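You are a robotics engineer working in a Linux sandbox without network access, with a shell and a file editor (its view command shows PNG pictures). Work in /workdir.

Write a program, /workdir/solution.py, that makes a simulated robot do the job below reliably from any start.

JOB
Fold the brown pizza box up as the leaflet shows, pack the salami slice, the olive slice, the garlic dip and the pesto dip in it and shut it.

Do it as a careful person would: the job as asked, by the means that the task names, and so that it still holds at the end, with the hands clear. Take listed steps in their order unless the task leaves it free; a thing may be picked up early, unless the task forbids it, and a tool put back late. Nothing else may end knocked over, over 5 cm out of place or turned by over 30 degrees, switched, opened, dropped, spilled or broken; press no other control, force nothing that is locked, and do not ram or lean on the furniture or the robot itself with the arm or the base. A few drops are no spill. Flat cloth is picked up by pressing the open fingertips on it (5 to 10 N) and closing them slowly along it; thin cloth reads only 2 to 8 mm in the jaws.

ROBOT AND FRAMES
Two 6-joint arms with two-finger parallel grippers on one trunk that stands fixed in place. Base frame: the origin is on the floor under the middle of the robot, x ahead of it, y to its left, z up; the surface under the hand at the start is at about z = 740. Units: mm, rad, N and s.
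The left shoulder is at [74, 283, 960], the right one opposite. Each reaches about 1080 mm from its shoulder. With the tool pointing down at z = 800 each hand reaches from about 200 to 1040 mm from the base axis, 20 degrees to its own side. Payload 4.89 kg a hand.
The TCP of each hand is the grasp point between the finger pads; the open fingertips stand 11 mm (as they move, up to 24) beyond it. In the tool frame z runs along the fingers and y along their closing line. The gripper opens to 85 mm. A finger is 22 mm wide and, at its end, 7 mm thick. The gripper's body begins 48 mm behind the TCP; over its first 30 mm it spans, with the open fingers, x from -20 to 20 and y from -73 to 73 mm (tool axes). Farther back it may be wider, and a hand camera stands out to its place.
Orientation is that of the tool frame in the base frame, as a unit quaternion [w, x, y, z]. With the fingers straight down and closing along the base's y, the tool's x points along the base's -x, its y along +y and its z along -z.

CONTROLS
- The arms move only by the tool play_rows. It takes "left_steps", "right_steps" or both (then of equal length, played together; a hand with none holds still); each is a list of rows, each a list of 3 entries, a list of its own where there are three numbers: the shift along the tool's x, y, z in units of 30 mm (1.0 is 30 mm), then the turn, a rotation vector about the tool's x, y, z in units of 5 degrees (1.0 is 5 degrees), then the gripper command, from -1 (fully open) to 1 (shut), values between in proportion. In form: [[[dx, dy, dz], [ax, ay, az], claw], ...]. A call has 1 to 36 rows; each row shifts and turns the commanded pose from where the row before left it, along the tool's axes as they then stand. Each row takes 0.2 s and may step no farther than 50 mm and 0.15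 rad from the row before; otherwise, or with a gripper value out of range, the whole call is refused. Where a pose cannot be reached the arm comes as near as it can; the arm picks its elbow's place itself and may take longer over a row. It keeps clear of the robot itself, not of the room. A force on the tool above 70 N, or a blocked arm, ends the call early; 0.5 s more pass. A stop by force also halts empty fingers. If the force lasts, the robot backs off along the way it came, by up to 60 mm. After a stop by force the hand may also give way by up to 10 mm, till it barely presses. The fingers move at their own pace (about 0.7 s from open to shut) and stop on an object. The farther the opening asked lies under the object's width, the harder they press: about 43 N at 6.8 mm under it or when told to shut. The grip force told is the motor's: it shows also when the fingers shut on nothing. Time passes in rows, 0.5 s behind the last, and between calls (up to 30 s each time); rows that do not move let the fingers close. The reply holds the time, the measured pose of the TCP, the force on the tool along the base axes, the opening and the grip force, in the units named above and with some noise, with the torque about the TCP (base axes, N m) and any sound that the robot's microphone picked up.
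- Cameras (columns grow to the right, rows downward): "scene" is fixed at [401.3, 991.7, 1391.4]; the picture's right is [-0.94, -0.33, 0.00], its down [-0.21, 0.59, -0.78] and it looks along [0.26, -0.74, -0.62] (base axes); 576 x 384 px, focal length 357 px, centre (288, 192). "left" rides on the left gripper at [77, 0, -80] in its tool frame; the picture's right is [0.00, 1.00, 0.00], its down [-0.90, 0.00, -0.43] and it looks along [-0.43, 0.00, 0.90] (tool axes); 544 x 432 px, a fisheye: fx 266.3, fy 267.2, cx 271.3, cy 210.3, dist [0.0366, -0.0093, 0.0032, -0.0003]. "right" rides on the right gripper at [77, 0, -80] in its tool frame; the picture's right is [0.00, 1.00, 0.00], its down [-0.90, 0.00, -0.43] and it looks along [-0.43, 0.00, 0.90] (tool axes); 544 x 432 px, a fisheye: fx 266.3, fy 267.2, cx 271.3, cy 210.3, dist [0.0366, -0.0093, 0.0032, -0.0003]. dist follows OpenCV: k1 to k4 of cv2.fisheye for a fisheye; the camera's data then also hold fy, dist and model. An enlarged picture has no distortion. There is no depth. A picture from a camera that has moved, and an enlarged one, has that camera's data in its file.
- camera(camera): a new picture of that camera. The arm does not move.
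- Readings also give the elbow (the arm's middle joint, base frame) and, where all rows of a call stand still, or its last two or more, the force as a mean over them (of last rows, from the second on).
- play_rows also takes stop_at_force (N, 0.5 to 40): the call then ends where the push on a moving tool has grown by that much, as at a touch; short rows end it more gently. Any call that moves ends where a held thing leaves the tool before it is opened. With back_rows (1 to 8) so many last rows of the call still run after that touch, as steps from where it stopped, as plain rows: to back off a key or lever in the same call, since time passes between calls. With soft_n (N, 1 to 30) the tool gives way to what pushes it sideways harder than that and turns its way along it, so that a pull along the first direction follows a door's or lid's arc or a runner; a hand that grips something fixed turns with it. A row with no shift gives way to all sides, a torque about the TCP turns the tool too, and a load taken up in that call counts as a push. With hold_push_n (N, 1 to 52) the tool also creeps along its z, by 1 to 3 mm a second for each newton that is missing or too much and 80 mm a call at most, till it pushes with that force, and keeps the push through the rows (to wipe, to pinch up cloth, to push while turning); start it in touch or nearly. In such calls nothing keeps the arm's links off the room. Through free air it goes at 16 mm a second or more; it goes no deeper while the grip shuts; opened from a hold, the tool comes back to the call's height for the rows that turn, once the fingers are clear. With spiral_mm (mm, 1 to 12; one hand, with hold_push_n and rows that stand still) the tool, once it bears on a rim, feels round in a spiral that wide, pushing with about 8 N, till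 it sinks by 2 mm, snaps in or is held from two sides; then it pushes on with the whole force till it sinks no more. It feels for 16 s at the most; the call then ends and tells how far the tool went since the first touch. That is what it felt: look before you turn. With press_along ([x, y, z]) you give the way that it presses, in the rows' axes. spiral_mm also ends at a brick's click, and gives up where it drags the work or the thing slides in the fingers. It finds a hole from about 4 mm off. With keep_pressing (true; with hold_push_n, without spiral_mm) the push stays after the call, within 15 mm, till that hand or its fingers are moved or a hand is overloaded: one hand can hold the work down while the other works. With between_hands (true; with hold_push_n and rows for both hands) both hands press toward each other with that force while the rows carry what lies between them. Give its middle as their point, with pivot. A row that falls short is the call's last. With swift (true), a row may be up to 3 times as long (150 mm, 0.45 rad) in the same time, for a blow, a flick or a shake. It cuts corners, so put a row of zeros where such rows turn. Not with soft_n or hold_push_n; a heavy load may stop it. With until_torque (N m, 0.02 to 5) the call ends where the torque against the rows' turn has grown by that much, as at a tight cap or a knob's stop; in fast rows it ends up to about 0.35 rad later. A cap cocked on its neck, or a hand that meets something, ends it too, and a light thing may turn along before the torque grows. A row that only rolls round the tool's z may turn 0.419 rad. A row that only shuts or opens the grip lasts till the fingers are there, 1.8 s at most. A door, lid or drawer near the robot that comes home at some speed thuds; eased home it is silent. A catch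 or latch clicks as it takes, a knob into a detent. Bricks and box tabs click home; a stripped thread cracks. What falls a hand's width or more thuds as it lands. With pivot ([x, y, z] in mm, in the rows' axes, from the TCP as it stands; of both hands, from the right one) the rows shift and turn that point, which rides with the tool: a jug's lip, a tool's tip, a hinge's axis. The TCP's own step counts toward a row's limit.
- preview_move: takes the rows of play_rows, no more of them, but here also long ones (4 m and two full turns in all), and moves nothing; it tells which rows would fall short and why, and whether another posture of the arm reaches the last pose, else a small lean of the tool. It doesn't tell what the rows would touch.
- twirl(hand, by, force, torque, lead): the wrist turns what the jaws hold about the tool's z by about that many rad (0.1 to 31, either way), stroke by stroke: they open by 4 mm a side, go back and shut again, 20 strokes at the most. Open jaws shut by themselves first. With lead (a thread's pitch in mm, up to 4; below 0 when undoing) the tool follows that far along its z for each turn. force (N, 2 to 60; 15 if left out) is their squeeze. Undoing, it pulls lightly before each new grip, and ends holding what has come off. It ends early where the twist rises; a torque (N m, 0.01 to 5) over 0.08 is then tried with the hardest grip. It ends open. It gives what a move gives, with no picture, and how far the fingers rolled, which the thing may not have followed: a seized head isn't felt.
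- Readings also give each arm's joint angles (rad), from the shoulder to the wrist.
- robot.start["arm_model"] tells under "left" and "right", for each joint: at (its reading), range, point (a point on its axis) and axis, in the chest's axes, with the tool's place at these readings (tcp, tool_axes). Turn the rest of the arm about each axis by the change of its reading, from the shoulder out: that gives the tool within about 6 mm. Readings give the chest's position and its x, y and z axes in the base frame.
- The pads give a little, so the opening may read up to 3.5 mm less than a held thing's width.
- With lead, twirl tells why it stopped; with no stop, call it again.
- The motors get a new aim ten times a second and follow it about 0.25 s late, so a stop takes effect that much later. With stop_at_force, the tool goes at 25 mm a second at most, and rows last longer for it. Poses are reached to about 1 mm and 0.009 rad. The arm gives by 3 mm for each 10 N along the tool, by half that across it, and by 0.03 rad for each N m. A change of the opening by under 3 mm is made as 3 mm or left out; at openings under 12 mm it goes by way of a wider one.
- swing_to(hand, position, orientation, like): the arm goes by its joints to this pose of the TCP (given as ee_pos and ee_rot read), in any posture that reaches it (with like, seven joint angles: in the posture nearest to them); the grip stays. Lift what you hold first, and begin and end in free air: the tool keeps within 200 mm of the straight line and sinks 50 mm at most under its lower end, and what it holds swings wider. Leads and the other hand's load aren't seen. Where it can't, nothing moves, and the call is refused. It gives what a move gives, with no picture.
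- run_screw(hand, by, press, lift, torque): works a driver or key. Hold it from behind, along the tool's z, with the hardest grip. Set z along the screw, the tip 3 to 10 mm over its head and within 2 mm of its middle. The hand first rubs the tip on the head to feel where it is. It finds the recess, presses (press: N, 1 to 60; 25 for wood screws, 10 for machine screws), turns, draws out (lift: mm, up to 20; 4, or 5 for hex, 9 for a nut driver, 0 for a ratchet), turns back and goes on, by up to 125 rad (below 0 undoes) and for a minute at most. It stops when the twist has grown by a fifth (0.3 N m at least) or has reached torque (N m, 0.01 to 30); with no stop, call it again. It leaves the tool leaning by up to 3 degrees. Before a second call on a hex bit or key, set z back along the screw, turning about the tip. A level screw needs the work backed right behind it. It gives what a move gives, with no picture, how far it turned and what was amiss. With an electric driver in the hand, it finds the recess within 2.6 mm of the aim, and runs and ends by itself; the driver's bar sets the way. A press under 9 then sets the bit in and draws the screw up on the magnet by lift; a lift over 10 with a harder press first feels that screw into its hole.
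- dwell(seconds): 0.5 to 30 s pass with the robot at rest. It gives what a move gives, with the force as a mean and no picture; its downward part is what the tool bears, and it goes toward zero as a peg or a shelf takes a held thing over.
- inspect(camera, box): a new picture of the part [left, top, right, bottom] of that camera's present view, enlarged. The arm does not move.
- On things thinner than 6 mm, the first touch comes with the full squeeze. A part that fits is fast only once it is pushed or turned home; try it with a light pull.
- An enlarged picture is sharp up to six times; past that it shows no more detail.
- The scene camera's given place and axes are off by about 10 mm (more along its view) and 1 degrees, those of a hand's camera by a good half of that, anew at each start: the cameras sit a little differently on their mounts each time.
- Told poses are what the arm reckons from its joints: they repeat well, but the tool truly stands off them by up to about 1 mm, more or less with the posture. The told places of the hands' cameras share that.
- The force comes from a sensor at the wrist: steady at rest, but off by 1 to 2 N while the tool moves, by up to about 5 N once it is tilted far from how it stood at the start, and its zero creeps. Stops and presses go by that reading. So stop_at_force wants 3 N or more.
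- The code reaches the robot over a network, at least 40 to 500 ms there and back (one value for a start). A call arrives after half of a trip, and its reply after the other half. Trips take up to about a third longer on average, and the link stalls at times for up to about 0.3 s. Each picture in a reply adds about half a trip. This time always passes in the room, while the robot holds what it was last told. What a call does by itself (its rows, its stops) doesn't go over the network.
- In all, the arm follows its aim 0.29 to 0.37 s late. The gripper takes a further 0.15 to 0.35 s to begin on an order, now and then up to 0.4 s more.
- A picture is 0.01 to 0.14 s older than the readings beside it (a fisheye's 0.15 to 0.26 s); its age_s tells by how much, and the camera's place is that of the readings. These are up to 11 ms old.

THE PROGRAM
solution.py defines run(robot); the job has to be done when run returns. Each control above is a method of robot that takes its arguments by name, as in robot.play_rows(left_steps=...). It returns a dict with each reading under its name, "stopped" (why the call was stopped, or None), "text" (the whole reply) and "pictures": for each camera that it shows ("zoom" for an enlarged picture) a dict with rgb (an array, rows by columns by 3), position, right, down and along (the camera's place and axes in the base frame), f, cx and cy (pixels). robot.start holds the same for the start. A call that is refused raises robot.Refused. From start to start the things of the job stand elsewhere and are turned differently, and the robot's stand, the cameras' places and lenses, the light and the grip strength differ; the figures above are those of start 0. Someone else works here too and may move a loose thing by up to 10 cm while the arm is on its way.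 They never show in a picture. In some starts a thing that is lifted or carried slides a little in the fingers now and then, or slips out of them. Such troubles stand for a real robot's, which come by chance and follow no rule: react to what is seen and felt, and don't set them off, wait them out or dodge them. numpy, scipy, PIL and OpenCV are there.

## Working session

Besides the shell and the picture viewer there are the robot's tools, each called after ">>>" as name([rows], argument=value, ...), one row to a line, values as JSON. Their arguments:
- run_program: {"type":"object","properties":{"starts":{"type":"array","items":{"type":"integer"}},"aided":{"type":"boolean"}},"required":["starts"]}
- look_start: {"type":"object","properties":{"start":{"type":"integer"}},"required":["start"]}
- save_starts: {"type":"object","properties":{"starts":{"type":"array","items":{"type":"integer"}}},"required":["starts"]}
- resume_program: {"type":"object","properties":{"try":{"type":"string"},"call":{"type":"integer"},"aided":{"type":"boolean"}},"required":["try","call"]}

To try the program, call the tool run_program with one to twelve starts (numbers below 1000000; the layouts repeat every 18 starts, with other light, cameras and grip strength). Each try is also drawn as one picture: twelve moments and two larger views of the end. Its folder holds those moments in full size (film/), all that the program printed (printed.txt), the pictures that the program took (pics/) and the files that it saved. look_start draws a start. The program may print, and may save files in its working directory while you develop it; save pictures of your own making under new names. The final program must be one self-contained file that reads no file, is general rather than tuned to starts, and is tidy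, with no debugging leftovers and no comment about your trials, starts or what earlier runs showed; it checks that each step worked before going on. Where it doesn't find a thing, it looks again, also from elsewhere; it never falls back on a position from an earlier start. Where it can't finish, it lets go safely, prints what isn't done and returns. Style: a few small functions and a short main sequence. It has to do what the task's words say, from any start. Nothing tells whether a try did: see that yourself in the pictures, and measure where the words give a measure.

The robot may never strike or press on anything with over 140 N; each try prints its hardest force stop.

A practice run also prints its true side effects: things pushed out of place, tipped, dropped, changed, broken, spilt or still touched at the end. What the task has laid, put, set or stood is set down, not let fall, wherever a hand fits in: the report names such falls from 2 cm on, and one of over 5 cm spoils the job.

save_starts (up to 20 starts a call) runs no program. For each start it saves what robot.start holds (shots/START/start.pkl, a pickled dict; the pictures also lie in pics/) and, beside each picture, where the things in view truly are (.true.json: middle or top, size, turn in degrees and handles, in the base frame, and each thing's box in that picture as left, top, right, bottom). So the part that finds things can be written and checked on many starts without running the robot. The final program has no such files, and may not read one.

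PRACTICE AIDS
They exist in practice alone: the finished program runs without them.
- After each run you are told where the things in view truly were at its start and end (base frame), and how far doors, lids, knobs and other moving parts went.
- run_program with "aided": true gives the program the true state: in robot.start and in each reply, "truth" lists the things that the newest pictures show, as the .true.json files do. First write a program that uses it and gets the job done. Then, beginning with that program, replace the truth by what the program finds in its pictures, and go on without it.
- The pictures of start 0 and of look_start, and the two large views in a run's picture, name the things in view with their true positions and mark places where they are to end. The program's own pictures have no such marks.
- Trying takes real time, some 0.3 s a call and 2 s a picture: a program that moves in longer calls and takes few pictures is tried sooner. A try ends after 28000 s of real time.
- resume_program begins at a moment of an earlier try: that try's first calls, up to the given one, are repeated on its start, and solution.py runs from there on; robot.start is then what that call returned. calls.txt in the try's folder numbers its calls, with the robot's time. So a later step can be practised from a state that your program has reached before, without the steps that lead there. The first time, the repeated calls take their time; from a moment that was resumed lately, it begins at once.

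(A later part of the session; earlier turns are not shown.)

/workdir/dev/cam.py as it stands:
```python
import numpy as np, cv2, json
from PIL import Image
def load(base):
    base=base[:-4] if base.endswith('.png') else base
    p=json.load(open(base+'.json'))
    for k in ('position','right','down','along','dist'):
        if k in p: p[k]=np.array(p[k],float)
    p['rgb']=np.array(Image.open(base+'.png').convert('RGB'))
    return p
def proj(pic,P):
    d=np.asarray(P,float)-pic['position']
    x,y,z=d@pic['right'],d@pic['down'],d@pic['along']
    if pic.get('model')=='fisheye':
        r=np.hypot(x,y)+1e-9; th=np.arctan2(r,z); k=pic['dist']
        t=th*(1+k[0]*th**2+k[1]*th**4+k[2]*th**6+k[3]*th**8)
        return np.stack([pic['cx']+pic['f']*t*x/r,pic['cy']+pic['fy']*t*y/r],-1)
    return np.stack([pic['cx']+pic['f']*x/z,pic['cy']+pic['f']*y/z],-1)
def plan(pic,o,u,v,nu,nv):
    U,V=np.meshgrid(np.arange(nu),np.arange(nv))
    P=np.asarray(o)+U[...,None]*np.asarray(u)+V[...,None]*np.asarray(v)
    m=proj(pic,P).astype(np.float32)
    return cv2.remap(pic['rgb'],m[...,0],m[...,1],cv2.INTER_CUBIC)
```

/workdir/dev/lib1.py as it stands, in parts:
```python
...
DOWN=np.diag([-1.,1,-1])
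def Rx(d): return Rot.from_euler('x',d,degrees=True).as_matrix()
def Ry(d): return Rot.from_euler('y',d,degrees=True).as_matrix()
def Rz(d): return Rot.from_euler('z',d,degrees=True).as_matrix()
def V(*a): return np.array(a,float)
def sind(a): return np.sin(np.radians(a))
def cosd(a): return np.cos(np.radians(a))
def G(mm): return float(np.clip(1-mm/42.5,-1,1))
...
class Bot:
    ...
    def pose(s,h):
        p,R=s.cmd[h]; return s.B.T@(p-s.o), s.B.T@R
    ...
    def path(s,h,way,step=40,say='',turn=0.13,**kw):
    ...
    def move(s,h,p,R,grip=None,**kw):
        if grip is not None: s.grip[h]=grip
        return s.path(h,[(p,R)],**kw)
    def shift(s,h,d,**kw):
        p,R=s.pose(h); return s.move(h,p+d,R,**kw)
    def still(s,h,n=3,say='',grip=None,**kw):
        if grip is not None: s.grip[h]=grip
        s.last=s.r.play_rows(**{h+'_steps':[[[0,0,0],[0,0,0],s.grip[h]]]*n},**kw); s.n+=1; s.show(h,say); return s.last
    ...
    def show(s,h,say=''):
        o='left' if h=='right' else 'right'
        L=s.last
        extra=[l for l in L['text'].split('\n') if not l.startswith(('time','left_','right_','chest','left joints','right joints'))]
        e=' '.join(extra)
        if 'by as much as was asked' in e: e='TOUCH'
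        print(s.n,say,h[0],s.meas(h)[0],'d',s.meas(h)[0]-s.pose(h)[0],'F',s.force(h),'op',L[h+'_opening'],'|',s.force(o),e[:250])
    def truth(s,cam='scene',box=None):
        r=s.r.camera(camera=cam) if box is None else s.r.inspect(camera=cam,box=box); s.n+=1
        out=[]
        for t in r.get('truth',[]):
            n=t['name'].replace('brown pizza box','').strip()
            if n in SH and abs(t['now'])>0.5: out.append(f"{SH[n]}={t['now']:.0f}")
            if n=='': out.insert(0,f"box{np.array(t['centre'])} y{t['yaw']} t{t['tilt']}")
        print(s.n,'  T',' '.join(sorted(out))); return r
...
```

```bash
cd /workdir
cat dev/lib1.py > solution.py; cat >> solution.py <<'E'
def run(robot):
    b=Bot(robot,[716,199,740])
    RL=Rx(-25)@Rz(-90)@DOWN
    b.move('left',[30,70,80],RL,grip=G(60))
    b.move('left',[30,70,30],RL)
    b.shift('left',[0,0,-30],stop_at_force=5,say='touch')
    b.still('left',hold_push_n=35,keep_pressing=True)
    tilt=7
    RR=Ry(-tilt)@Rz(90)@DOWN
    off=Ry(-tilt)@V(-42.5,0,-11)
    Y=-30
    b.move('right',[-105,Y,120],RR,grip=-1)
    b.move('right',V(-144,Y,10)-off,RR)
    b.shift('right',[0,0,-20],stop_at_force=3,say='touch')
    b.shift('right',[4,0,-1.5])
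    b.shift('right',[4,0,0])
    def tip(a,r): return V(-91.5-r*cosd(a),Y,r*sind(a))-off
    for a0,a1 in ((0,10),(10,20),(20,30),(30,40),(40,50)):
        b.path('right',[(tip(a,np.interp(a,[0,30,60],[45,45,40])),RR) for a in np.arange(a0+5,a1+1,5)],say=f'arc{a1}')
        b.truth('left')
    a0=50
    for a1 in (60,90,110,130,150):
        b.path('right',[(tip(a,40),RR) for a in np.arange(a0+5,a1+1,5)],say=f'arc{a1}')
        b.truth('left')
        a0=a1-50
        b.path('right',[(tip(a,38),RR) for a in np.arange(a1-5,a0-1,-5)],say=f'back')
        b.truth('left')
    b.last=robot.dwell(seconds=20)
    b.truth('left')
E
```

```text
(no output)
```

>>> run_program(starts=[3], aided=true)

```text
start 3: the program ran to its end; ended at 76 s after 41 calls; force stops 0; side effects: pizza box is still touched; picture: runs/011_start3/film.png
truly, at the start (base frame, mm): brown pizza box middle [716.0, 199.0, 741.0], turned 0.0 degrees; salami slice middle [623.0, -218.0, 760.0], turned -64.0 degrees; brown pizza box inside top [716.0, 200.0, 743.0], turned 0.0 degrees; olive slice middle [696.0, -182.0, 760.0], turned -64.0 degrees; garlic dip middle [755.0, -113.0, 763.0], turned -64.0 degrees; pesto dip middle [822.0, -158.0, 763.0], turned -64.0 degrees; soap valve middle [648.0, -355.0, 752.0], turned -90.0 degrees; bristle head middle [578.0, -425.0, 759.0], turned -90.0 degrees; pump spring middle [678.0, -425.0, 753.0], turned -90.0 degrees; brown pizza box left side middle [599.0, 198.0, 741.0], turned to 0.0 degrees (shut 90.0, open 0.0); pump piston middle [748.0, -380.0, 754.0], turned -90.0 degrees; brown pizza box left front ear middle [600.0, 76.0, 741.0], turned to -0.0 degrees (shut 90.0, open 0.0); brown pizza box left back ear middle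 [599.0, 320.0, 741.0], turned to 0.0 degrees (shut 90.0, open 0.0); brown pizza box front wall middle [716.0, 77.0, 741.0], turned to -0.0 degrees (shut 90.0, open 0.0); serving board middle [712.0, -174.0, 745.0], turned -64.0 degrees; brown pizza box back wall middle [716.0, 320.0, 741.0], turned to -0.0 degrees (shut 90.0, open 0.0)
truly, at the end (base frame, mm): brown pizza box middle [718.0, 194.0, 741.0], turned 0.0 degrees; salami slice middle [623.0, -218.0, 760.0], turned -64.0 degrees; brown pizza box inside top [718.0, 196.0, 743.0], turned 0.0 degrees; olive slice middle [696.0, -182.0, 760.0], turned -64.0 degrees; garlic dip middle [755.0, -113.0, 763.0], turned -64.0 degrees; pesto dip middle [822.0, -158.0, 763.0], turned -64.0 degrees; brown pizza box back wall middle [718.0, 316.0, 741.0], turned to 0.2 degrees (shut 90.0, open 0.0); brown pizza box left side middle [602.0, 194.0, 742.0], turned to 0.7 degrees (shut 90.0, open 0.0); brown pizza box right back ear middle [834.0, 316.0, 742.0], turned to 0.2 degrees (shut 90.0, open 0.0); brown pizza box right side middle [835.0, 195.0, 742.0], turned to 0.1 degrees (shut 90.0, open 0.0); brown pizza box front wall middle [719.0, 73.0, 742.0], turned to 0.0 degrees (shut 90.0, open 0.0); brown pizza box left front ear middle [602.0, 71.0, 742.0], turned to -0.0 degrees (shut 90.0, open 0.0); brown pizza box wall top middle [719.0, 44.0, 742.0], turned to -0.0 degrees (shut 90.0, open 0.0); brown pizza box left back ear middle [601.0, 315.0, 742.0], turned to 0.1 degrees (shut 90.0, open 0.0); brown pizza box inner wall middle [719.0, 16.0, 742.0], turned to -0.0 degrees (shut 90.0, open 0.0); brown pizza box lid middle [717.0, 433.0, 742.0], turned to -0.2 degrees (shut 90.0, open 0.0)
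truly, parts that move: brown pizza box left side turns from 90 (shut) to 0 (open) degrees: 0 at the start, 0 to 6 on the way, 0.7 at the end; brown pizza box left front ear turns from 90 (shut) to 0 (open) degrees: -0 at the start, -0 to -0 on the way, -0 at the end; brown pizza box left back ear turns from 90 (shut) to 0 (open) degrees: 0 at the start, 0 to 0.1 on the way, 0.1 at the end; brown pizza box front wall turns from 90 (shut) to 0 (open) degrees: -0 at the start, -0 to 0.1 on the way, 0 at the end; brown pizza box back wall turns from 90 (shut) to 0 (open) degrees: -0 at the start, -0 to 0.2 on the way, 0.2 at the end; brown pizza box right back ear turns from 90 (shut) to 0 (open) degrees: 0 at the start, 0 to 0.2 on the way, 0.2 at the end; brown pizza box right side turns from 90 (shut) to 0 (open) degrees: 0 at the start, 0 to 0.1 on the way, 0.1 at the end; brown pizza box lid turns from 90 (shut) to 0 (open) degrees: 0 at the start, -0.2 to 0 on the way, -0.2 at the end
0.3] op 85.0 | [-4.8  7.6 33.1] 
6  r [-102.9  -31.    26.4] d [ 0.3 -1.   0.3] F [ 0.2 -0.2  0.2] op 85.0 | [-5.2  7.8 35.7] 
7 touch r [-102.5  -30.7   16.7] d [0. 0. 0.] F [ 0.1 -0.4  1. ] op 85.0 | [-5.5  7.9 35.3] TOUCH
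8  r [-99.5 -30.3  16.7] d [-1.   0.4  1.5] F [-1.7 -0.1  2.2] op 85.0 | [-5.2  7.8 35. ] 
9  r [-98.2 -30.4  16.5] d [-3.7  0.3  1.3] F [-10.3  -2.4   3.9] op 85.8 | [-4.3  7.6 34.6] 
10 arc10 r [-97.4 -30.5  22.2] d [-2.4 -0.5 -1.7] F [-5.2 -1.5 -2. ] op 85.0 | [-4.4  6.5 34.9] 
11   T LS=6 box[718. 195. 741.] y0.0 t0
12 arc20 r [-92.6 -30.3  31.3] d [ 0.3 -0.3 -0.2] F [-0.2 -0.5 -0.6] op 85.0 | [-4.4  6.4 34.9] 
13   T LS=1 box[718. 195. 741.] y0.0 t0
14 arc30 r [-90.3 -29.7  38.5] d [-0.7  0.3 -0.1] F [-0.1  0.1 -0.4] op 85.0 | [-4.4  6.1 35. ] 
15   T LS=1 box[718. 195. 741.] y0.0 t0
16 arc40 r [-85.1 -29.9  44. ] d [-1.2  0.1  0. ] F [-0.7 -0.2 -0.5] op 85.0 | [-5.   6.1 35.2] 
17   T LS=1 box[718. 195. 741.] y0.0 t0
18 arc50 r [-78.  -30.2  47.3] d [-0.6 -0.2 -0.7] F [-1.2 -0.3 -0.1] op 85.0 | [-4.7  6.1 35.1] 
19   T LS=1 box[718. 195. 741.] y0.0 t0
20 arc60 r [-71.4 -29.5  50.8] d [-0.7  0.5  0.1] F [-0.1 -0.1 -0.4] op 85.0 | [-4.8  6.  35.2] 
21   T LS=1 box[718. 195. 741.] y0.0 t0
22 back r [-89.  -29.5  23. ] d [-0.9  0.5  0.3] F [-0.2 -0.4  0.5] op 85.0 | [-4.2  4.9 34.7] 
23   T LS=1 box[718. 195. 741.] y0.0 t0
24 arc90 r [-51.1 -29.8  55.6] d [-0.4  0.2 -0.5] F [ 0.  -0.5 -0.7] op 85.0 | [-4.7  4.7 34.9] 
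25   T LS=1 box[718. 195. 741.] y0.0 t0
26 back r [-80.4 -29.4  40. ] d [-0.6  0.6 -0.5] F [ 0.3 -0.2 -0.2] op 85.0 | [-5.   4.7 35. ] 
27   T LS=1 box[718. 195. 741.] y0.0 t0
28 arc110 r [-37.4 -29.6  53. ] d [-0.4  0.4 -0.7] F [-1.1 -0.4 -0.1] op 85.0 | [-4.8  4.2 35.2] 
29   T LS=1 box[718. 195. 741.] y0.0 t0
30 back r [-70.1 -29.6  47.9] d [-0.4  0.4 -1.1] F [0.5 0.  0. ] op 85.0 | [-4.4  4.2 35. ] 
31   T LS=1 box[718. 195. 741.] y0.0 t0
32 arc130 r [-25.7 -29.9  45.7] d [-0.8  0.1 -1. ] F [-0.6  0.2 -0.4] op 85.0 | [-4.8  4.  35.3] 
33   T LS=1 box[718. 195. 741.] y0.0 t0
34 back r [-57.5 -29.6  53. ] d [-0.2  0.4 -0.5] F [-0.2 -0.3 -0.4] op 85.0 | [-4.5  3.9 34.9] 
35   T LS=1 box[718. 195. 741.] y0.0 t0
36 arc150 r [-16.5 -29.6  35.6] d [-0.5  0.4 -0.5] F [-0.1 -0.4  0.3] op 85.0 | [-4.7  3.9 35.2] 
37   T LS=1 box[718. 195. 741.] y0.0 t0
38 back r [-44.9 -29.5  53.6] d [-0.8  0.5  0.1] F [ 0.  -0.4 -0.5] op 85.0 | [-4.9  3.4 35.7] 
39   T LS=1 box[718. 195. 741.] y0.0 t0
40   T LS=1 box[718. 194. 741.] y0.0 t0
```

```bash
cd /workdir; cat dev/lib1.py > solution.py; cat >> solution.py <<'E'
def run(robot):
    b=Bot(robot,[716,199,740])
    RL=Rx(-25)@Rz(-90)@DOWN
    b.move('left',[35,35,80],RL,grip=G(60))
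    b.move('left',[35,35,30],RL)
    b.shift('left',[0,0,-30],stop_at_force=5,say='touch')
    b.still('left',n=5,hold_push_n=45,keep_pressing=True,press_along=(RL.T@V(0,0,-1)).tolist())
    tilt=4
    RR=Ry(-tilt)@Rz(90)@DOWN
    off=Ry(-tilt)@V(-42.5,0,-11)
    Y=-15
    b.move('right',[-105,Y,120],RR,grip=-1)
    b.move('right',V(-144,Y,10)-off,RR)
    b.shift('right',[0,0,-20],stop_at_force=3,say='touch')
    b.shift('right',[4,0,-1.5])
    b.shift('right',[6,0,0])
    def tip(a,r): return V(-91.5-r*cosd(a),Y,r*sind(a))-off
    for a in (5,10,15,20,25,30,40,50):
        b.path('right',[(tip(a,np.interp(a,[0,30,60],[42.5,42.5,40])),RR)],say=f'arc{a}')
    b.truth('left')
    a0=50
    for a1 in (60,90,110,130,150):
        b.path('right',[(tip(a,40),RR) for a in np.arange(a0+5,a1+1,5)],say=f'arc{a1}')
        r=b.truth('left')
        if max(t.get('now',0) for t in r['truth'])<10: return
        a0=a1-50
        b.path('right',[(tip(a,38),RR) for a in np.arange(a1-5,a0-1,-5)],say=f'back')
        b.truth('left')
    b.last=robot.dwell(seconds=20)
    b.truth('left')
E
```

```text
(no output)
```

>>> run_program(starts=[3], aided=true)

```text
start 3: the program ran to its end; ended at 77 s after 40 calls; force stops 0; side effects: pizza box is still touched; pizza box left side is still touched; picture: runs/012_start3/film.png
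truly, at the start (base frame, mm): brown pizza box middle [716.0, 199.0, 741.0], turned 0.0 degrees; salami slice middle [623.0, -218.0, 760.0], turned -64.0 degrees; brown pizza box inside top [716.0, 200.0, 743.0], turned 0.0 degrees; olive slice middle [696.0, -182.0, 760.0], turned -64.0 degrees; garlic dip middle [755.0, -113.0, 763.0], turned -64.0 degrees; pesto dip middle [822.0, -158.0, 763.0], turned -64.0 degrees; soap valve middle [648.0, -355.0, 752.0], turned -90.0 degrees; bristle head middle [578.0, -425.0, 759.0], turned -90.0 degrees; pump spring middle [678.0, -425.0, 753.0], turned -90.0 degrees; brown pizza box left side middle [599.0, 198.0, 741.0], turned to 0.0 degrees (shut 90.0, open 0.0); pump piston middle [748.0, -380.0, 754.0], turned -90.0 degrees; brown pizza box left front ear middle [600.0, 76.0, 741.0], turned to -0.0 degrees (shut 90.0, open 0.0); brown pizza box left back ear middle [599.0, 320.0, 741.0], turned to 0.0 degrees (shut 90.0, open 0.0); brown pizza box front wall middle [716.0, 77.0, 741.0], turned to -0.0 degrees (shut 90.0, open 0.0); serving board middle [712.0, -174.0, 745.0], turned -64.0 degrees; brown pizza box back wall middle [716.0, 320.0, 741.0], turned to -0.0 degrees (shut 90.0, open 0.0)
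truly, at the end (base frame, mm): brown pizza box middle [721.0, 200.0, 741.0], turned 0.0 degrees; salami slice middle [623.0, -218.0, 760.0], turned -64.0 degrees; brown pizza box inside top [721.0, 202.0, 743.0], turned 0.0 degrees; olive slice middle [696.0, -182.0, 760.0], turned -64.0 degrees; garlic dip middle [755.0, -113.0, 763.0], turned -64.0 degrees; pesto dip middle [822.0, -158.0, 763.0], turned -64.0 degrees; brown pizza box left side middle [631.0, 200.0, 767.0], turned to 93.1 degrees (shut 90.0, open 0.0); brown pizza box right side middle [838.0, 200.0, 742.0], turned to 0.2 degrees (shut 90.0, open 0.0); brown pizza box back wall middle [721.0, 322.0, 741.0], turned to 0.2 degrees (shut 90.0, open 0.0); brown pizza box left front ear middle [631.0, 77.0, 767.0], turned to -1.2 degrees (shut 90.0, open 0.0); brown pizza box right back ear middle [838.0, 322.0, 742.0], turned to 0.2 degrees (shut 90.0, open 0.0); brown pizza box front wall middle [721.0, 78.0, 742.0], turned to -0.0 degrees (shut 90.0, open 0.0); brown pizza box left back ear middle [630.0, 321.0, 766.0], turned to -1.2 degrees (shut 90.0, open 0.0); brown pizza box wall top middle [722.0, 50.0, 742.0], turned to -0.0 degrees (shut 90.0, open 0.0); brown pizza box inner wall middle [722.0, 22.0, 742.0], turned to -0.0 degrees (shut 90.0, open 0.0); brown pizza box right front ear middle [838.0, 78.0, 742.0], turned to -0.0 degrees (shut 90.0, open 0.0)
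truly, parts that move: brown pizza box left side turns from 90 (shut) to 0 (open) degrees: 0 at the start, 0 to 139.5 on the way, 93.1 at the end; brown pizza box left front ear turns from 90 (shut) to 0 (open) degrees: -0 at the start, -8.9 to -0 on the way, -1.2 at the end; brown pizza box left back ear turns from 90 (shut) to 0 (open) degrees: 0 at the start, -8.9 to 0.1 on the way, -1.2 at the end; brown pizza box front wall turns from 90 (shut) to 0 (open) degrees: -0 at the start, -0 to -0 on the way, -0 at the end; brown pizza box back wall turns from 90 (shut) to 0 (open) degrees: -0 at the start, -0 to 0.2 on the way, 0.2 at the end; brown pizza box right side turns from 90 (shut) to 0 (open) degrees: 0 at the start, 0 to 0.2 on the way, 0.2 at the end; brown pizza box right back ear turns from 90 (shut) to 0 (open) degrees: 0 at the start, 0 to 0.2 on the way, 0.2 at the end; brown pizza box right front ear turns from 90 (shut) to 0 (open) degrees: -0 at the start, -0 to -0 on the way, -0 at the end
TOUCH
8  r [-98.9 -15.2  14.4] d [-0.8  0.5  1.4] F [-2.7 -0.6  2.3] op 85.0 | [-5.9 -5.4 45.5] 
9  r [-98.  -15.1  13.7] d [-5.9  0.6  0.7] F [-15.6  -4.    4. ] op 85.8 | [-4.4 -4.9 44.4] 
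10 arc5 r [-97.2 -15.3  15.6] d [-5.  -0.3 -2. ] F [-12.5  -3.3  -0.5] op 85.8 | [-4.1 -4.4 44.5] 
11 arc10 r [-96.5 -15.4  19.1] d [-4.8 -0.4 -2.2] F [-12.4  -2.5  -0.5] op 85.8 | [-4.1 -4.5 44.3] 
12 arc15 r [-96.  -15.3  22.4] d [-5.1 -0.3 -2.5] F [-12.2  -1.8  -2.1] op 85.8 | [-4.2 -4.5 44.2] 
13 arc20 r [-95.1 -15.   25.4] d [-5.3  0.  -3.1] F [-13.5  -2.1  -2.5] op 85.8 | [-3.8 -4.2 44. ] 
14 arc25 r [-93.9 -15.2  27.9] d [-5.5 -0.2 -4. ] F [-13.2  -2.3  -2.8] op 85.8 | [-3.9 -4.2 44. ] 
15 arc30 r [-92.  -15.   32.3] d [-5.3  0.  -2.9] F [-12.8  -2.6  -1.8] op 85.8 | [-3.6 -4.  43.8] 
16 arc40 r [-87.5 -14.7  39.7] d [-5.7  0.3 -1. ] F [-14.   -2.3   1.6] op 85.8 | [-3.  -3.5 43.6] 
17 arc50 r [-81.9 -14.7  46.3] d [-5.8  0.3  1.1] F [-15.1  -2.6   5.7] op 85.8 | [-2.7 -2.8 43. ] 
18   T LS=41 box[720. 200. 741.] y0.0 t0
19 arc60 r [-75.2 -14.5  52.6] d [-5.3  0.5  4. ] F [-15.2  -1.6   9.9] op 85.8 | [-2.6 -3.  43.2] 
20   T LS=52 box[720. 200. 741.] y0.0 t0
21 back r [-93.1 -14.5  20.8] d [-5.8  0.5  0.3] F [-15.8  -2.7   4.4] op 85.8 | [-1.6 -2.8 42.4] 
22   T LS=8 box[721. 200. 741.] y0.0 t0
23 arc90 r [-51.7 -14.9  53.1] d [-1.8  0.1 -0.8] F [-3.9 -0.1  1.2] op 85.0 | [-3.1 -2.  43. ] 
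24   T LS=82 box[721. 200. 741.] y0.0 t0
25 back r [-79.1 -14.8  38.2] d [-0.1  0.2 -0.2] F [-0.3 -0.3 -0.2] op 85.0 | [-3.6 -2.1 44. ] 
26   T LS=46 box[721. 200. 741.] y0.0 t0
27 arc110 r [-37.  -14.3  53. ] d [-0.8  0.7  1.5] F [-4.7 -0.7  3. ] op 85.0 | [-3.3 -2.1 43.7] 
28   T LS=102 box[721. 200. 741.] y0.0 t0
29 back r [-68.9 -14.6  46.5] d [-0.   0.4 -0.3] F [-0.5 -0.5  0.5] op 85.0 | [-3.6 -2.2 44. ] 
30   T LS=61 box[721. 200. 741.] y0.0 t0
31 arc130 r [-24.3 -14.7  47. ] d [-0.1  0.3  2.4] F [-3.3  0.6  4.4] op 85.0 | [-3.7 -2.3 43.7] 
32   T LS=123 box[721. 200. 741.] y0.0 t0
33 back r [-56.  -15.5  50.8] d [ 0.5 -0.5 -0.6] F [-0.3  0.4 -0.1] op 85.0 | [-3.3 -2.1 43.8] 
34   T LS=76 box[721. 200. 741.] y0.0 t0
35 arc150 r [-16.8 -14.9  38.6] d [-1.6  0.1  4.7] F [-6.5 -1.9 10.3] op 85.8 | [-2.9 -2.  43.1] 
36   T LBE=-9 LFE=-9 LS=140 box[721. 200. 741.] y0.0 t0
37 back r [-43.6 -15.1  50.5] d [-0.3 -0.1 -0.9] F [-1.1 -0.3 -0.7] op 85.0 | [-3.3 -2.2 43.9] 
38   T LBE=-1 LFE=-1 LS=93 box[721. 200. 741.] y0.0 t0
39   T LBE=-1 LFE=-1 LS=93 box[721. 200. 741.] y0.0 t0
```

```bash
cd /workdir
cat >> dev/lib1.py <<'E'
def ext(w): return -32.3+np.sqrt(57**2-(w/2-5.2)**2)
def hold(b,h,x,y,w=50,n=45,lean=25):
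    s=1 if h=='left' else -1
    R=Rx(-lean*s)@Rz(-90*s)@DOWN
    p=V(x,y,3)-R@V(0,0,ext(w))
    b.move(h,p+[0,0,75],R,grip=G(w))
    b.move(h,p+[0,0,9],R)
    b.shift(h,[0,0,-20],stop_at_force=5,say='touch')
    b.still(h,n=5,hold_push_n=n,keep_pressing=True,press_along=(R.T@V(0,0,-1)).tolist())
def locate(b,r):
    T={t['name'].replace('brown pizza box','').strip():t for t in r['truth']}
    if '' in T:
        b.o=V(*T['']['centre'][:2],740)+V(0.3,0,0)
        b.B=Rz(T['']['yaw'])
E
cat dev/lib1.py > solution.py; cat >> solution.py <<'E'
def side(b,s,top,Y=-15,test=False):
    RR=Ry(4*s)@Rz(90)@DOWN
    off=Ry(4*s)@V(42.5*s,0,-11)
    def tip(a,r): return V(s*(91.5+r*cosd(a)),Y,r*sind(a))-off
    b.move('right',tip(0,53)+[0,0,70],RR,grip=-1)
    b.move('right',tip(0,53)+[0,0,7],RR)
    b.shift('right',[0,0,-12],stop_at_force=3,say='touch')
    z=b.pose('right')[0][2]-1.5
    way=[(V(tip(0,r)[0],Y,z),RR) for r in (49,46,43,42.5)]
    way+=[(tip(a,np.interp(a,[0,30,60,90],[42.5,42.5,42,40])),RR) for a in (3,7,12,18,25,32,40,50,60,70,80,90)]
    b.path('right',way,say='up')
    def over(a1,wait=0):
        b.path('right',[(tip(a,40),RR) for a in np.linspace(90,a1,6)],say=f'arc{a1}')
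        if wait: b.last=b.r.dwell(seconds=wait); b.show('right')
        b.truth('left')
        b.path('right',[(tip(a,40),RR) for a in np.linspace(a1,62,7)],say='back')
        b.truth('left')
    if test:
        over(125); over(125); over(125,15)
    over(top)
    b.shift('right',[0,0,40])
def ear(b,h,s,e,top):
    R=Rz(90 if h=='right' else -90)@DOWN
    def at(a,r=42):
        d=V(-s*sind(a),e*cosd(a),0); n=V(s*cosd(a),e*sind(a),0)
        sup=max(abs(n[0])*6.5+abs(n[1])*11,abs(n[0])*12.5+abs(n[1])*7)
        return V(91.5*s,93.5*e,34+24.4)+r*d+n*(sup+1.4)
    b.move(h,at(-20)+[0,0,45],R,grip=1)
    b.path(h,[(at(a),R) for a in np.linspace(-20,top,14)],say=f'ear{top}')
    b.truth('left')
    b.path(h,[(at(a),R) for a in np.linspace(top,70,6)]+[(at(70)+[0,0,45],R)],say=f'back')
    b.truth('left')
def run(robot):
    b=Bot(robot,[716,199,740])
    hold(b,'left',0,35)
    side(b,-1,148,test=True)
    locate(b,b.truth('left'))
    side(b,1,148)
    locate(b,b.truth('left'))
    ear(b,'right',-1,-1,140)
    ear(b,'right',1,-1,150)
    b.last=robot.dwell(seconds=30)
    b.truth('left')
E
```

```text
(no output)
```

>>> run_program(starts=[3], aided=true)

```text
start 3: the program ran to its end; ended at 114 s after 49 calls; force stops 0; side effects: pizza box is still touched; picture: runs/013_start3/film.png
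truly, at the start (base frame, mm): brown pizza box middle [716.0, 199.0, 741.0], turned 0.0 degrees; salami slice middle [623.0, -218.0, 760.0], turned -64.0 degrees; brown pizza box inside top [716.0, 200.0, 743.0], turned 0.0 degrees; olive slice middle [696.0, -182.0, 760.0], turned -64.0 degrees; garlic dip middle [755.0, -113.0, 763.0], turned -64.0 degrees; pesto dip middle [822.0, -158.0, 763.0], turned -64.0 degrees; soap valve middle [648.0, -355.0, 752.0], turned -90.0 degrees; bristle head middle [578.0, -425.0, 759.0], turned -90.0 degrees; pump spring middle [678.0, -425.0, 753.0], turned -90.0 degrees; brown pizza box left side middle [599.0, 198.0, 741.0], turned to 0.0 degrees (shut 90.0, open 0.0); pump piston middle [748.0, -380.0, 754.0], turned -90.0 degrees; brown pizza box left front ear middle [600.0, 76.0, 741.0], turned to -0.0 degrees (shut 90.0, open 0.0); brown pizza box left back ear middle [599.0, 320.0, 741.0], turned to 0.0 degrees (shut 90.0, open 0.0); brown pizza box front wall middle [716.0, 77.0, 741.0], turned to -0.0 degrees (shut 90.0, open 0.0); serving board middle [712.0, -174.0, 745.0], turned -64.0 degrees; brown pizza box back wall middle [716.0, 320.0, 741.0], turned to -0.0 degrees (shut 90.0, open 0.0)
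truly, at the end (base frame, mm): brown pizza box middle [737.0, 240.0, 741.0], turned 4.0 degrees; salami slice middle [623.0, -218.0, 760.0], turned -64.0 degrees; brown pizza box inside top [737.0, 242.0, 743.0], turned 4.0 degrees; olive slice middle [696.0, -182.0, 760.0], turned -64.0 degrees; garlic dip middle [755.0, -113.0, 763.0], turned -64.0 degrees; pesto dip middle [822.0, -158.0, 763.0], turned -64.0 degrees; brown pizza box inner wall middle [750.0, 63.0, 742.0], turned to 0.3 degrees (shut 90.0, open 0.0); brown pizza box wall top middle [748.0, 91.0, 742.0], turned to -0.4 degrees (shut 90.0, open 0.0); brown pizza box front wall middle [746.0, 119.0, 742.0], turned to 0.0 degrees (shut 90.0, open 0.0); brown pizza box left side middle [640.0, 233.0, 766.0], turned to 75.4 degrees (shut 90.0, open 0.0); brown pizza box left front ear middle [651.0, 111.0, 766.0], turned to 4.1 degrees (shut 90.0, open 0.0); brown pizza box back wall middle [728.0, 362.0, 741.0], turned to 0.1 degrees (shut 90.0, open 0.0); brown pizza box right side middle [854.0, 249.0, 742.0], turned to 0.2 degrees (shut 90.0, open 0.0); brown pizza box right front ear middle [862.0, 127.0, 742.0], turned to -0.0 degrees (shut 90.0, open 0.0); brown pizza box left back ear middle [631.0, 354.0, 766.0], turned to -0.7 degrees (shut 90.0, open 0.0); brown pizza box right back ear middle [845.0, 370.0, 742.0], turned to 0.6 degrees (shut 90.0, open 0.0)
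truly, parts that move: brown pizza box left side turns from 90 (shut) to 0 (open) degrees: 0 at the start, 0 to 137.5 on the way, 75.4 at the end; brown pizza box left front ear turns from 90 (shut) to 0 (open) degrees: -0 at the start, -4.9 to 12.2 on the way, 4.1 at the end; brown pizza box left back ear turns from 90 (shut) to 0 (open) degrees: 0 at the start, -4.9 to 0.1 on the way, -0.7 at the end; brown pizza box front wall turns from 90 (shut) to 0 (open) degrees: -0 at the start, -1.3 to -0 on the way, 0 at the end; brown pizza box back wall turns from 90 (shut) to 0 (open) degrees: -0 at the start, -0 to 0.4 on the way, 0.1 at the end; brown pizza box right side turns from 90 (shut) to 0 (open) degrees: 0 at the start, 0 to 0.2 on the way, 0.2 at the end; brown pizza box right back ear turns from 90 (shut) to 0 (open) degrees: 0 at the start, 0 to 0.6 on the way, 0.6 at the end; brown pizza box lid turns from 90 (shut) to 0 (open) degrees: 0 at the start, -0.3 to 0 on the way, -0.3 at the end
3 back r [-68.6 -15.7  50.2] d [ 0.  -0.7  0.9] F [ 0.7 -0.6 -0.2] op 85.0 | [-4.6 -2.8 46.9] 
24   T LBE=-1 LFE=-1 LS=75 box[719. 199. 741.] y0.0 t0
25  r [-68.7 -15.6  89.5] d [-0.1 -0.6  0.2] F [ 0.5  0.2 -0.4] op 85.0 | [-5.5 -2.3 47.4] 
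26   T LBE=-1 LFE=-1 LS=75 box[719. 199. 741.] y0.0 t0
27  r [ 31.4 -16.2  87. ] d [-71.5  -1.2   3.1] F [-0.5 -0.7 -0.1] op 85.0 | [-4.4 -4.5 45.1] right hand out of reach, approached as far as the arm can: row 4 (row 4: joint 3 at its end (1 is at the shoulder); short by 36.0 mm and 0.035 rad)
28  r [ 35.6 -16.3  23.6] d [-67.3  -1.3   2.7] F [-0.3 -0.5  0.2] op 85.0 | [-4.7 -4.5 45.5] 
29 touch r [ 36.4 -16.   14.8] d [0. 0. 0.] F [0.2 0.  0.7] op 85.0 | [-4.6 -4.2 45.3] TOUCH
30 up r [ 41.4 -16.7  14.6] d [ -8.5  -1.7 -39.3] F [-0.1 -0.3  0.1] op 85.0 | [-4.8 -4.5 45.2] right hand out of reach, approached as far as the arm can: row 1 (row 1: joint 3 at its end (1 is at the shoulder); short by 27.0 mm and 0.035 rad)
31 arc148 r [ 19.2 -18.4  13.5] d [  3.3  -3.4 -21.6] F [34.7  4.4 27.5] op 85.8 | [-27.6  -5.2  45.9] 
32   T LBE=-1 LFE=-1 LS=75 box[719. 199. 741.] y0.0 t0
33 back r [ 42.7 -17.6  14.6] d [-25.9  -2.6 -34.7] F [-1.8  0.   1.5] op 85.0 | [-8.3 -5.3 44.7] right hand out of reach, approached as far as the arm can: row 6 (row 6: joint 3 at its end (1 is at the shoulder); short by 7.0 mm and 0.0 rad)
34   T LBE=-1 LFE=-1 LS=75 box[719. 199. 741.] y0.0 t0
35  r [ 39.8 -17.9  53.1] d [-28.8  -2.9 -36.2] F [ 0.2 -0.6 -0.7] op 85.0 | [-7.9 -5.6 44.6] 
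36   T LBE=-1 LFE=-1 LS=75 box[719. 199. 741.] y0.0 t0
37  r [-149.5 -130.5   55.5] d [-29.   -2.8 -47.9] F [ 0.5 -0.3 -0.2] op 0.0 | [-7.5 -4.9 43.3] 
38 ear140 r [-75.9 -77.   26.3] d [-23.3  -5.7 -32.1] F [ -4.8 -19.1  23.9] op 0.0 | [ 4.8 -0.1 18.4] 
39   T FW=-1 IW=1 LBE=-1 LFE=12 LS=103 RBE=1 WT=1 box[738. 241. 742.] y4.0 t0
40 back r [ -85.2 -124.1   60. ] d [-28.4  -3.1 -43.4] F [-0.2 -0.1 -0.4] op 0.0 | [ 0.8 -3.2 16.4] 
41   T IW=1 LBE=-1 LFE=1 LS=75 RBE=1 box[737. 240. 741.] y4.0 t0
42  r [  91.6 -130.3   69.6] d [-28.9  -2.6 -33.8] F [-0.5 -0.2 -0.3] op 0.0 | [-0.2 -3.2 17.2] 
43 ear150 r [ 30.4 -69.4  27.1] d [-26.5  -4.4 -31.3] F [-2.5 -5.9 11.8] op 0.0 | [-0.3 -3.  16.9] 
44   T LBE=-1 LFE=4 LS=75 RBE=1 box[737. 240. 741.] y4.0 t0
45 back r [  27.9 -123.9   66.4] d [-28.9  -2.9 -37. ] F [ 0.  -0.2 -0.6] op 0.0 | [-0.1 -2.8 16.6] 
46   T LBE=-1 LFE=4 LS=75 RBE=1 box[737. 240. 741.] y4.0 t0
47   T LBE=-1 LFE=4 LS=75 RBE=1 box[737. 240. 741.] y4.0 t0
```

```bash
cd /workdir; sed -n 4,25p runs/013_start3/printed.txt
```

```text
4  l [ 1.1 43.7 25. ] d [ 1.1 -0.3 -1.2] F [-7.2 -4.  44. ] op 53.2 | [-0.8 -0.6  0.2] 
5  r [-103.   -16.1   84. ] d [-0.1 -1.1  0.1] F [-0.5 -0.7 -0.4] op 85.0 | [-7.3 -3.6 44. ] 
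6  r [-102.7  -15.3   21. ] d [ 0.2 -0.3  0.1] F [-0.6 -0.6  0.3] op 85.0 | [-7.  -3.9 43.8] 
7 touch r [-103.   -14.7   14.5] d [0. 0. 0.] F [ 0.2 -1.4  1.2] op 85.0 | [-7.  -4.  43.9] TOUCH
8 up r [-51.9 -14.9  60.9] d [-2.   0.1  7. ] F [-4.7 -0.9 11.2] op 86.1 | [-4.4 -3.7 45.2] 
9 arc125 r [-28.8 -15.4  48.4] d [-1.9 -0.4  1.7] F [-3.3  1.   4. ] op 85.0 | [-4.7 -3.7 44.9] 
10   T LS=119 box[719. 199. 741.] y1.0 t0
11 back r [-68.8 -15.7  49.3] d [-0.2 -0.7  0. ] F [-0.5 -0.7  0.3] op 85.0 | [-4.8 -3.7 45.1] 
12   T LS=64 box[719. 199. 741.] y1.0 t0
13 arc125 r [-27.4 -15.8  48.7] d [-0.5 -0.8  2. ] F [-3.4  0.7  3.8] op 85.0 | [-4.7 -3.7 45. ] 
14   T LS=120 box[719. 199. 741.] y1.0 t0
15 back r [-69.1 -15.7  50. ] d [-0.5 -0.7  0.7] F [-0.7 -0.6  0.2] op 85.0 | [-4.3 -3.8 45. ] 
16   T LS=64 box[719. 199. 741.] y0.0 t0
17 arc125 r [-28.3 -15.3  48.8] d [-1.4 -0.3  2.1] F [-3.   0.6  3.5] op 85.0 | [-4.7 -3.8 45. ] 
17  r [-28.2 -15.4  48.8] d [-1.3 -0.4  2.1] F [-2.6  0.7  3. ] op 85.0 | [-4.6 -3.5 45. ] 
18   T LS=120 box[719. 199. 741.] y0.0 t0
19 back r [-69.2 -15.4  49.6] d [-0.6 -0.4  0.3] F [-0.2 -0.4  0.1] op 85.0 | [-4.5 -3.5 45. ] 
20   T LS=70 box[719. 199. 741.] y0.0 t0
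21 arc148 r [-18.6 -14.6  42.2] d [-2.7  0.4  7.1] F [-13.1  -3.5  12.6] op 85.0 | [ 4.4 -3.9 41.1] 
22   T LBE=-5 LFE=-5 LS=138 box[719. 199. 741.] y0.0 t0
23 back r [-68.6 -15.7  50.2] d [ 0.  -0.7  0.9] F [ 0.7 -0.6 -0.2] op 85.0 | [-4.6 -2.8 46.9] 
24   T LBE=-1 LFE=-1 LS=75 box[719. 199. 741.] y0.0 t0
```

```bash
cd /workdir
cat > dev/ik.py <<'E'
import numpy as np, pickle
from scipy.spatial.transform import Rotation as Rot
M=pickle.load(open('/workdir/shots/0/start.pkl','rb'))['arm_model']
IDX=[0,1,3,4,5,6]
def fk(h,q):
    m=M[h]; R=np.eye(3); t=np.zeros(3); ax=[];pt=[]
    for i,j in enumerate(IDX):
        a=np.array(m['axis'][j]); a/=np.linalg.norm(a); p=np.array(m['point'][j])+[0,0,960]
        ax.append(R@a); pt.append(R@p+t)
        Rj=Rot.from_rotvec(a*(q[i]-m['at'][j])).as_matrix()
        t=R@(p-Rj@p)+t; R=R@Rj
    return R@(np.array(m['tcp'])+[0,0,960])+t, R@np.array(m['tool_axes']).T, np.array(ax), np.array(pt)
def ik(h,p,R,q=None):
    m=M[h]; q=np.array([m['at'][j] for j in IDX]) if q is None else q.copy()
    lo,hi=np.array([m['range'][j] for j in IDX]).T
    for it in range(200):
        pp,RR,ax,pt=fk(h,q)
        e=np.r_[p-pp,300*Rot.from_matrix(R@RR.T).as_rotvec()]
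        if np.linalg.norm(e)<0.05: break
        J=np.vstack([np.cross(ax,pp-pt).T,300*ax.T])
        dq=np.linalg.solve(J.T@J+100*np.eye(6),J.T@e); dq*=min(1,0.2/np.abs(dq).max())
        q=np.clip(q+dq,lo,hi)
    return q,np.linalg.norm(e)
E
python3 - <<'E'
import sys; sys.path.insert(0,'dev')
from cam import *
outs=[]
for s in range(18):
    p=load(f'shots/{s}/pics/000_scene')
    o=plan(p,[1150,750,741],[0,-2.5,0],[-2.5,0,0],500,290)
    for x in range(500,1101,100):
        cv2.line(o,(0,int((1150-x)/2.5)),(8,int((1150-x)/2.5)),(255,255,0)); cv2.putText(o,str(x),(9,int((1150-x)/2.5)+4),0,0.35,(255,255,0))
    for y in range(-400,701,200):
        cv2.line(o,(int((750-y)/2.5),282),(int((750-y)/2.5),290),(255,255,0)); cv2.putText(o,str(y),(int((750-y)/2.5)-8,279),0,0.35,(255,255,0))
    cv2.circle(o,(int((750+420)/2.5),int(1090/2.5)),int(920/2.5),(255,0,0),1)
    cv2.circle(o,(int((750-420)/2.5),int(1090/2.5)),int(920/2.5),(0,0,255),1)
    cv2.putText(o,str(s),(50,25),0,0.8,(255,0,255),2)
    outs.append(o)
Image.fromarray(np.vstack([np.hstack(outs[i*3:i*3+3]) for i in range(6)])).save('dev/m.png')
E
```

```text
(no output)
```

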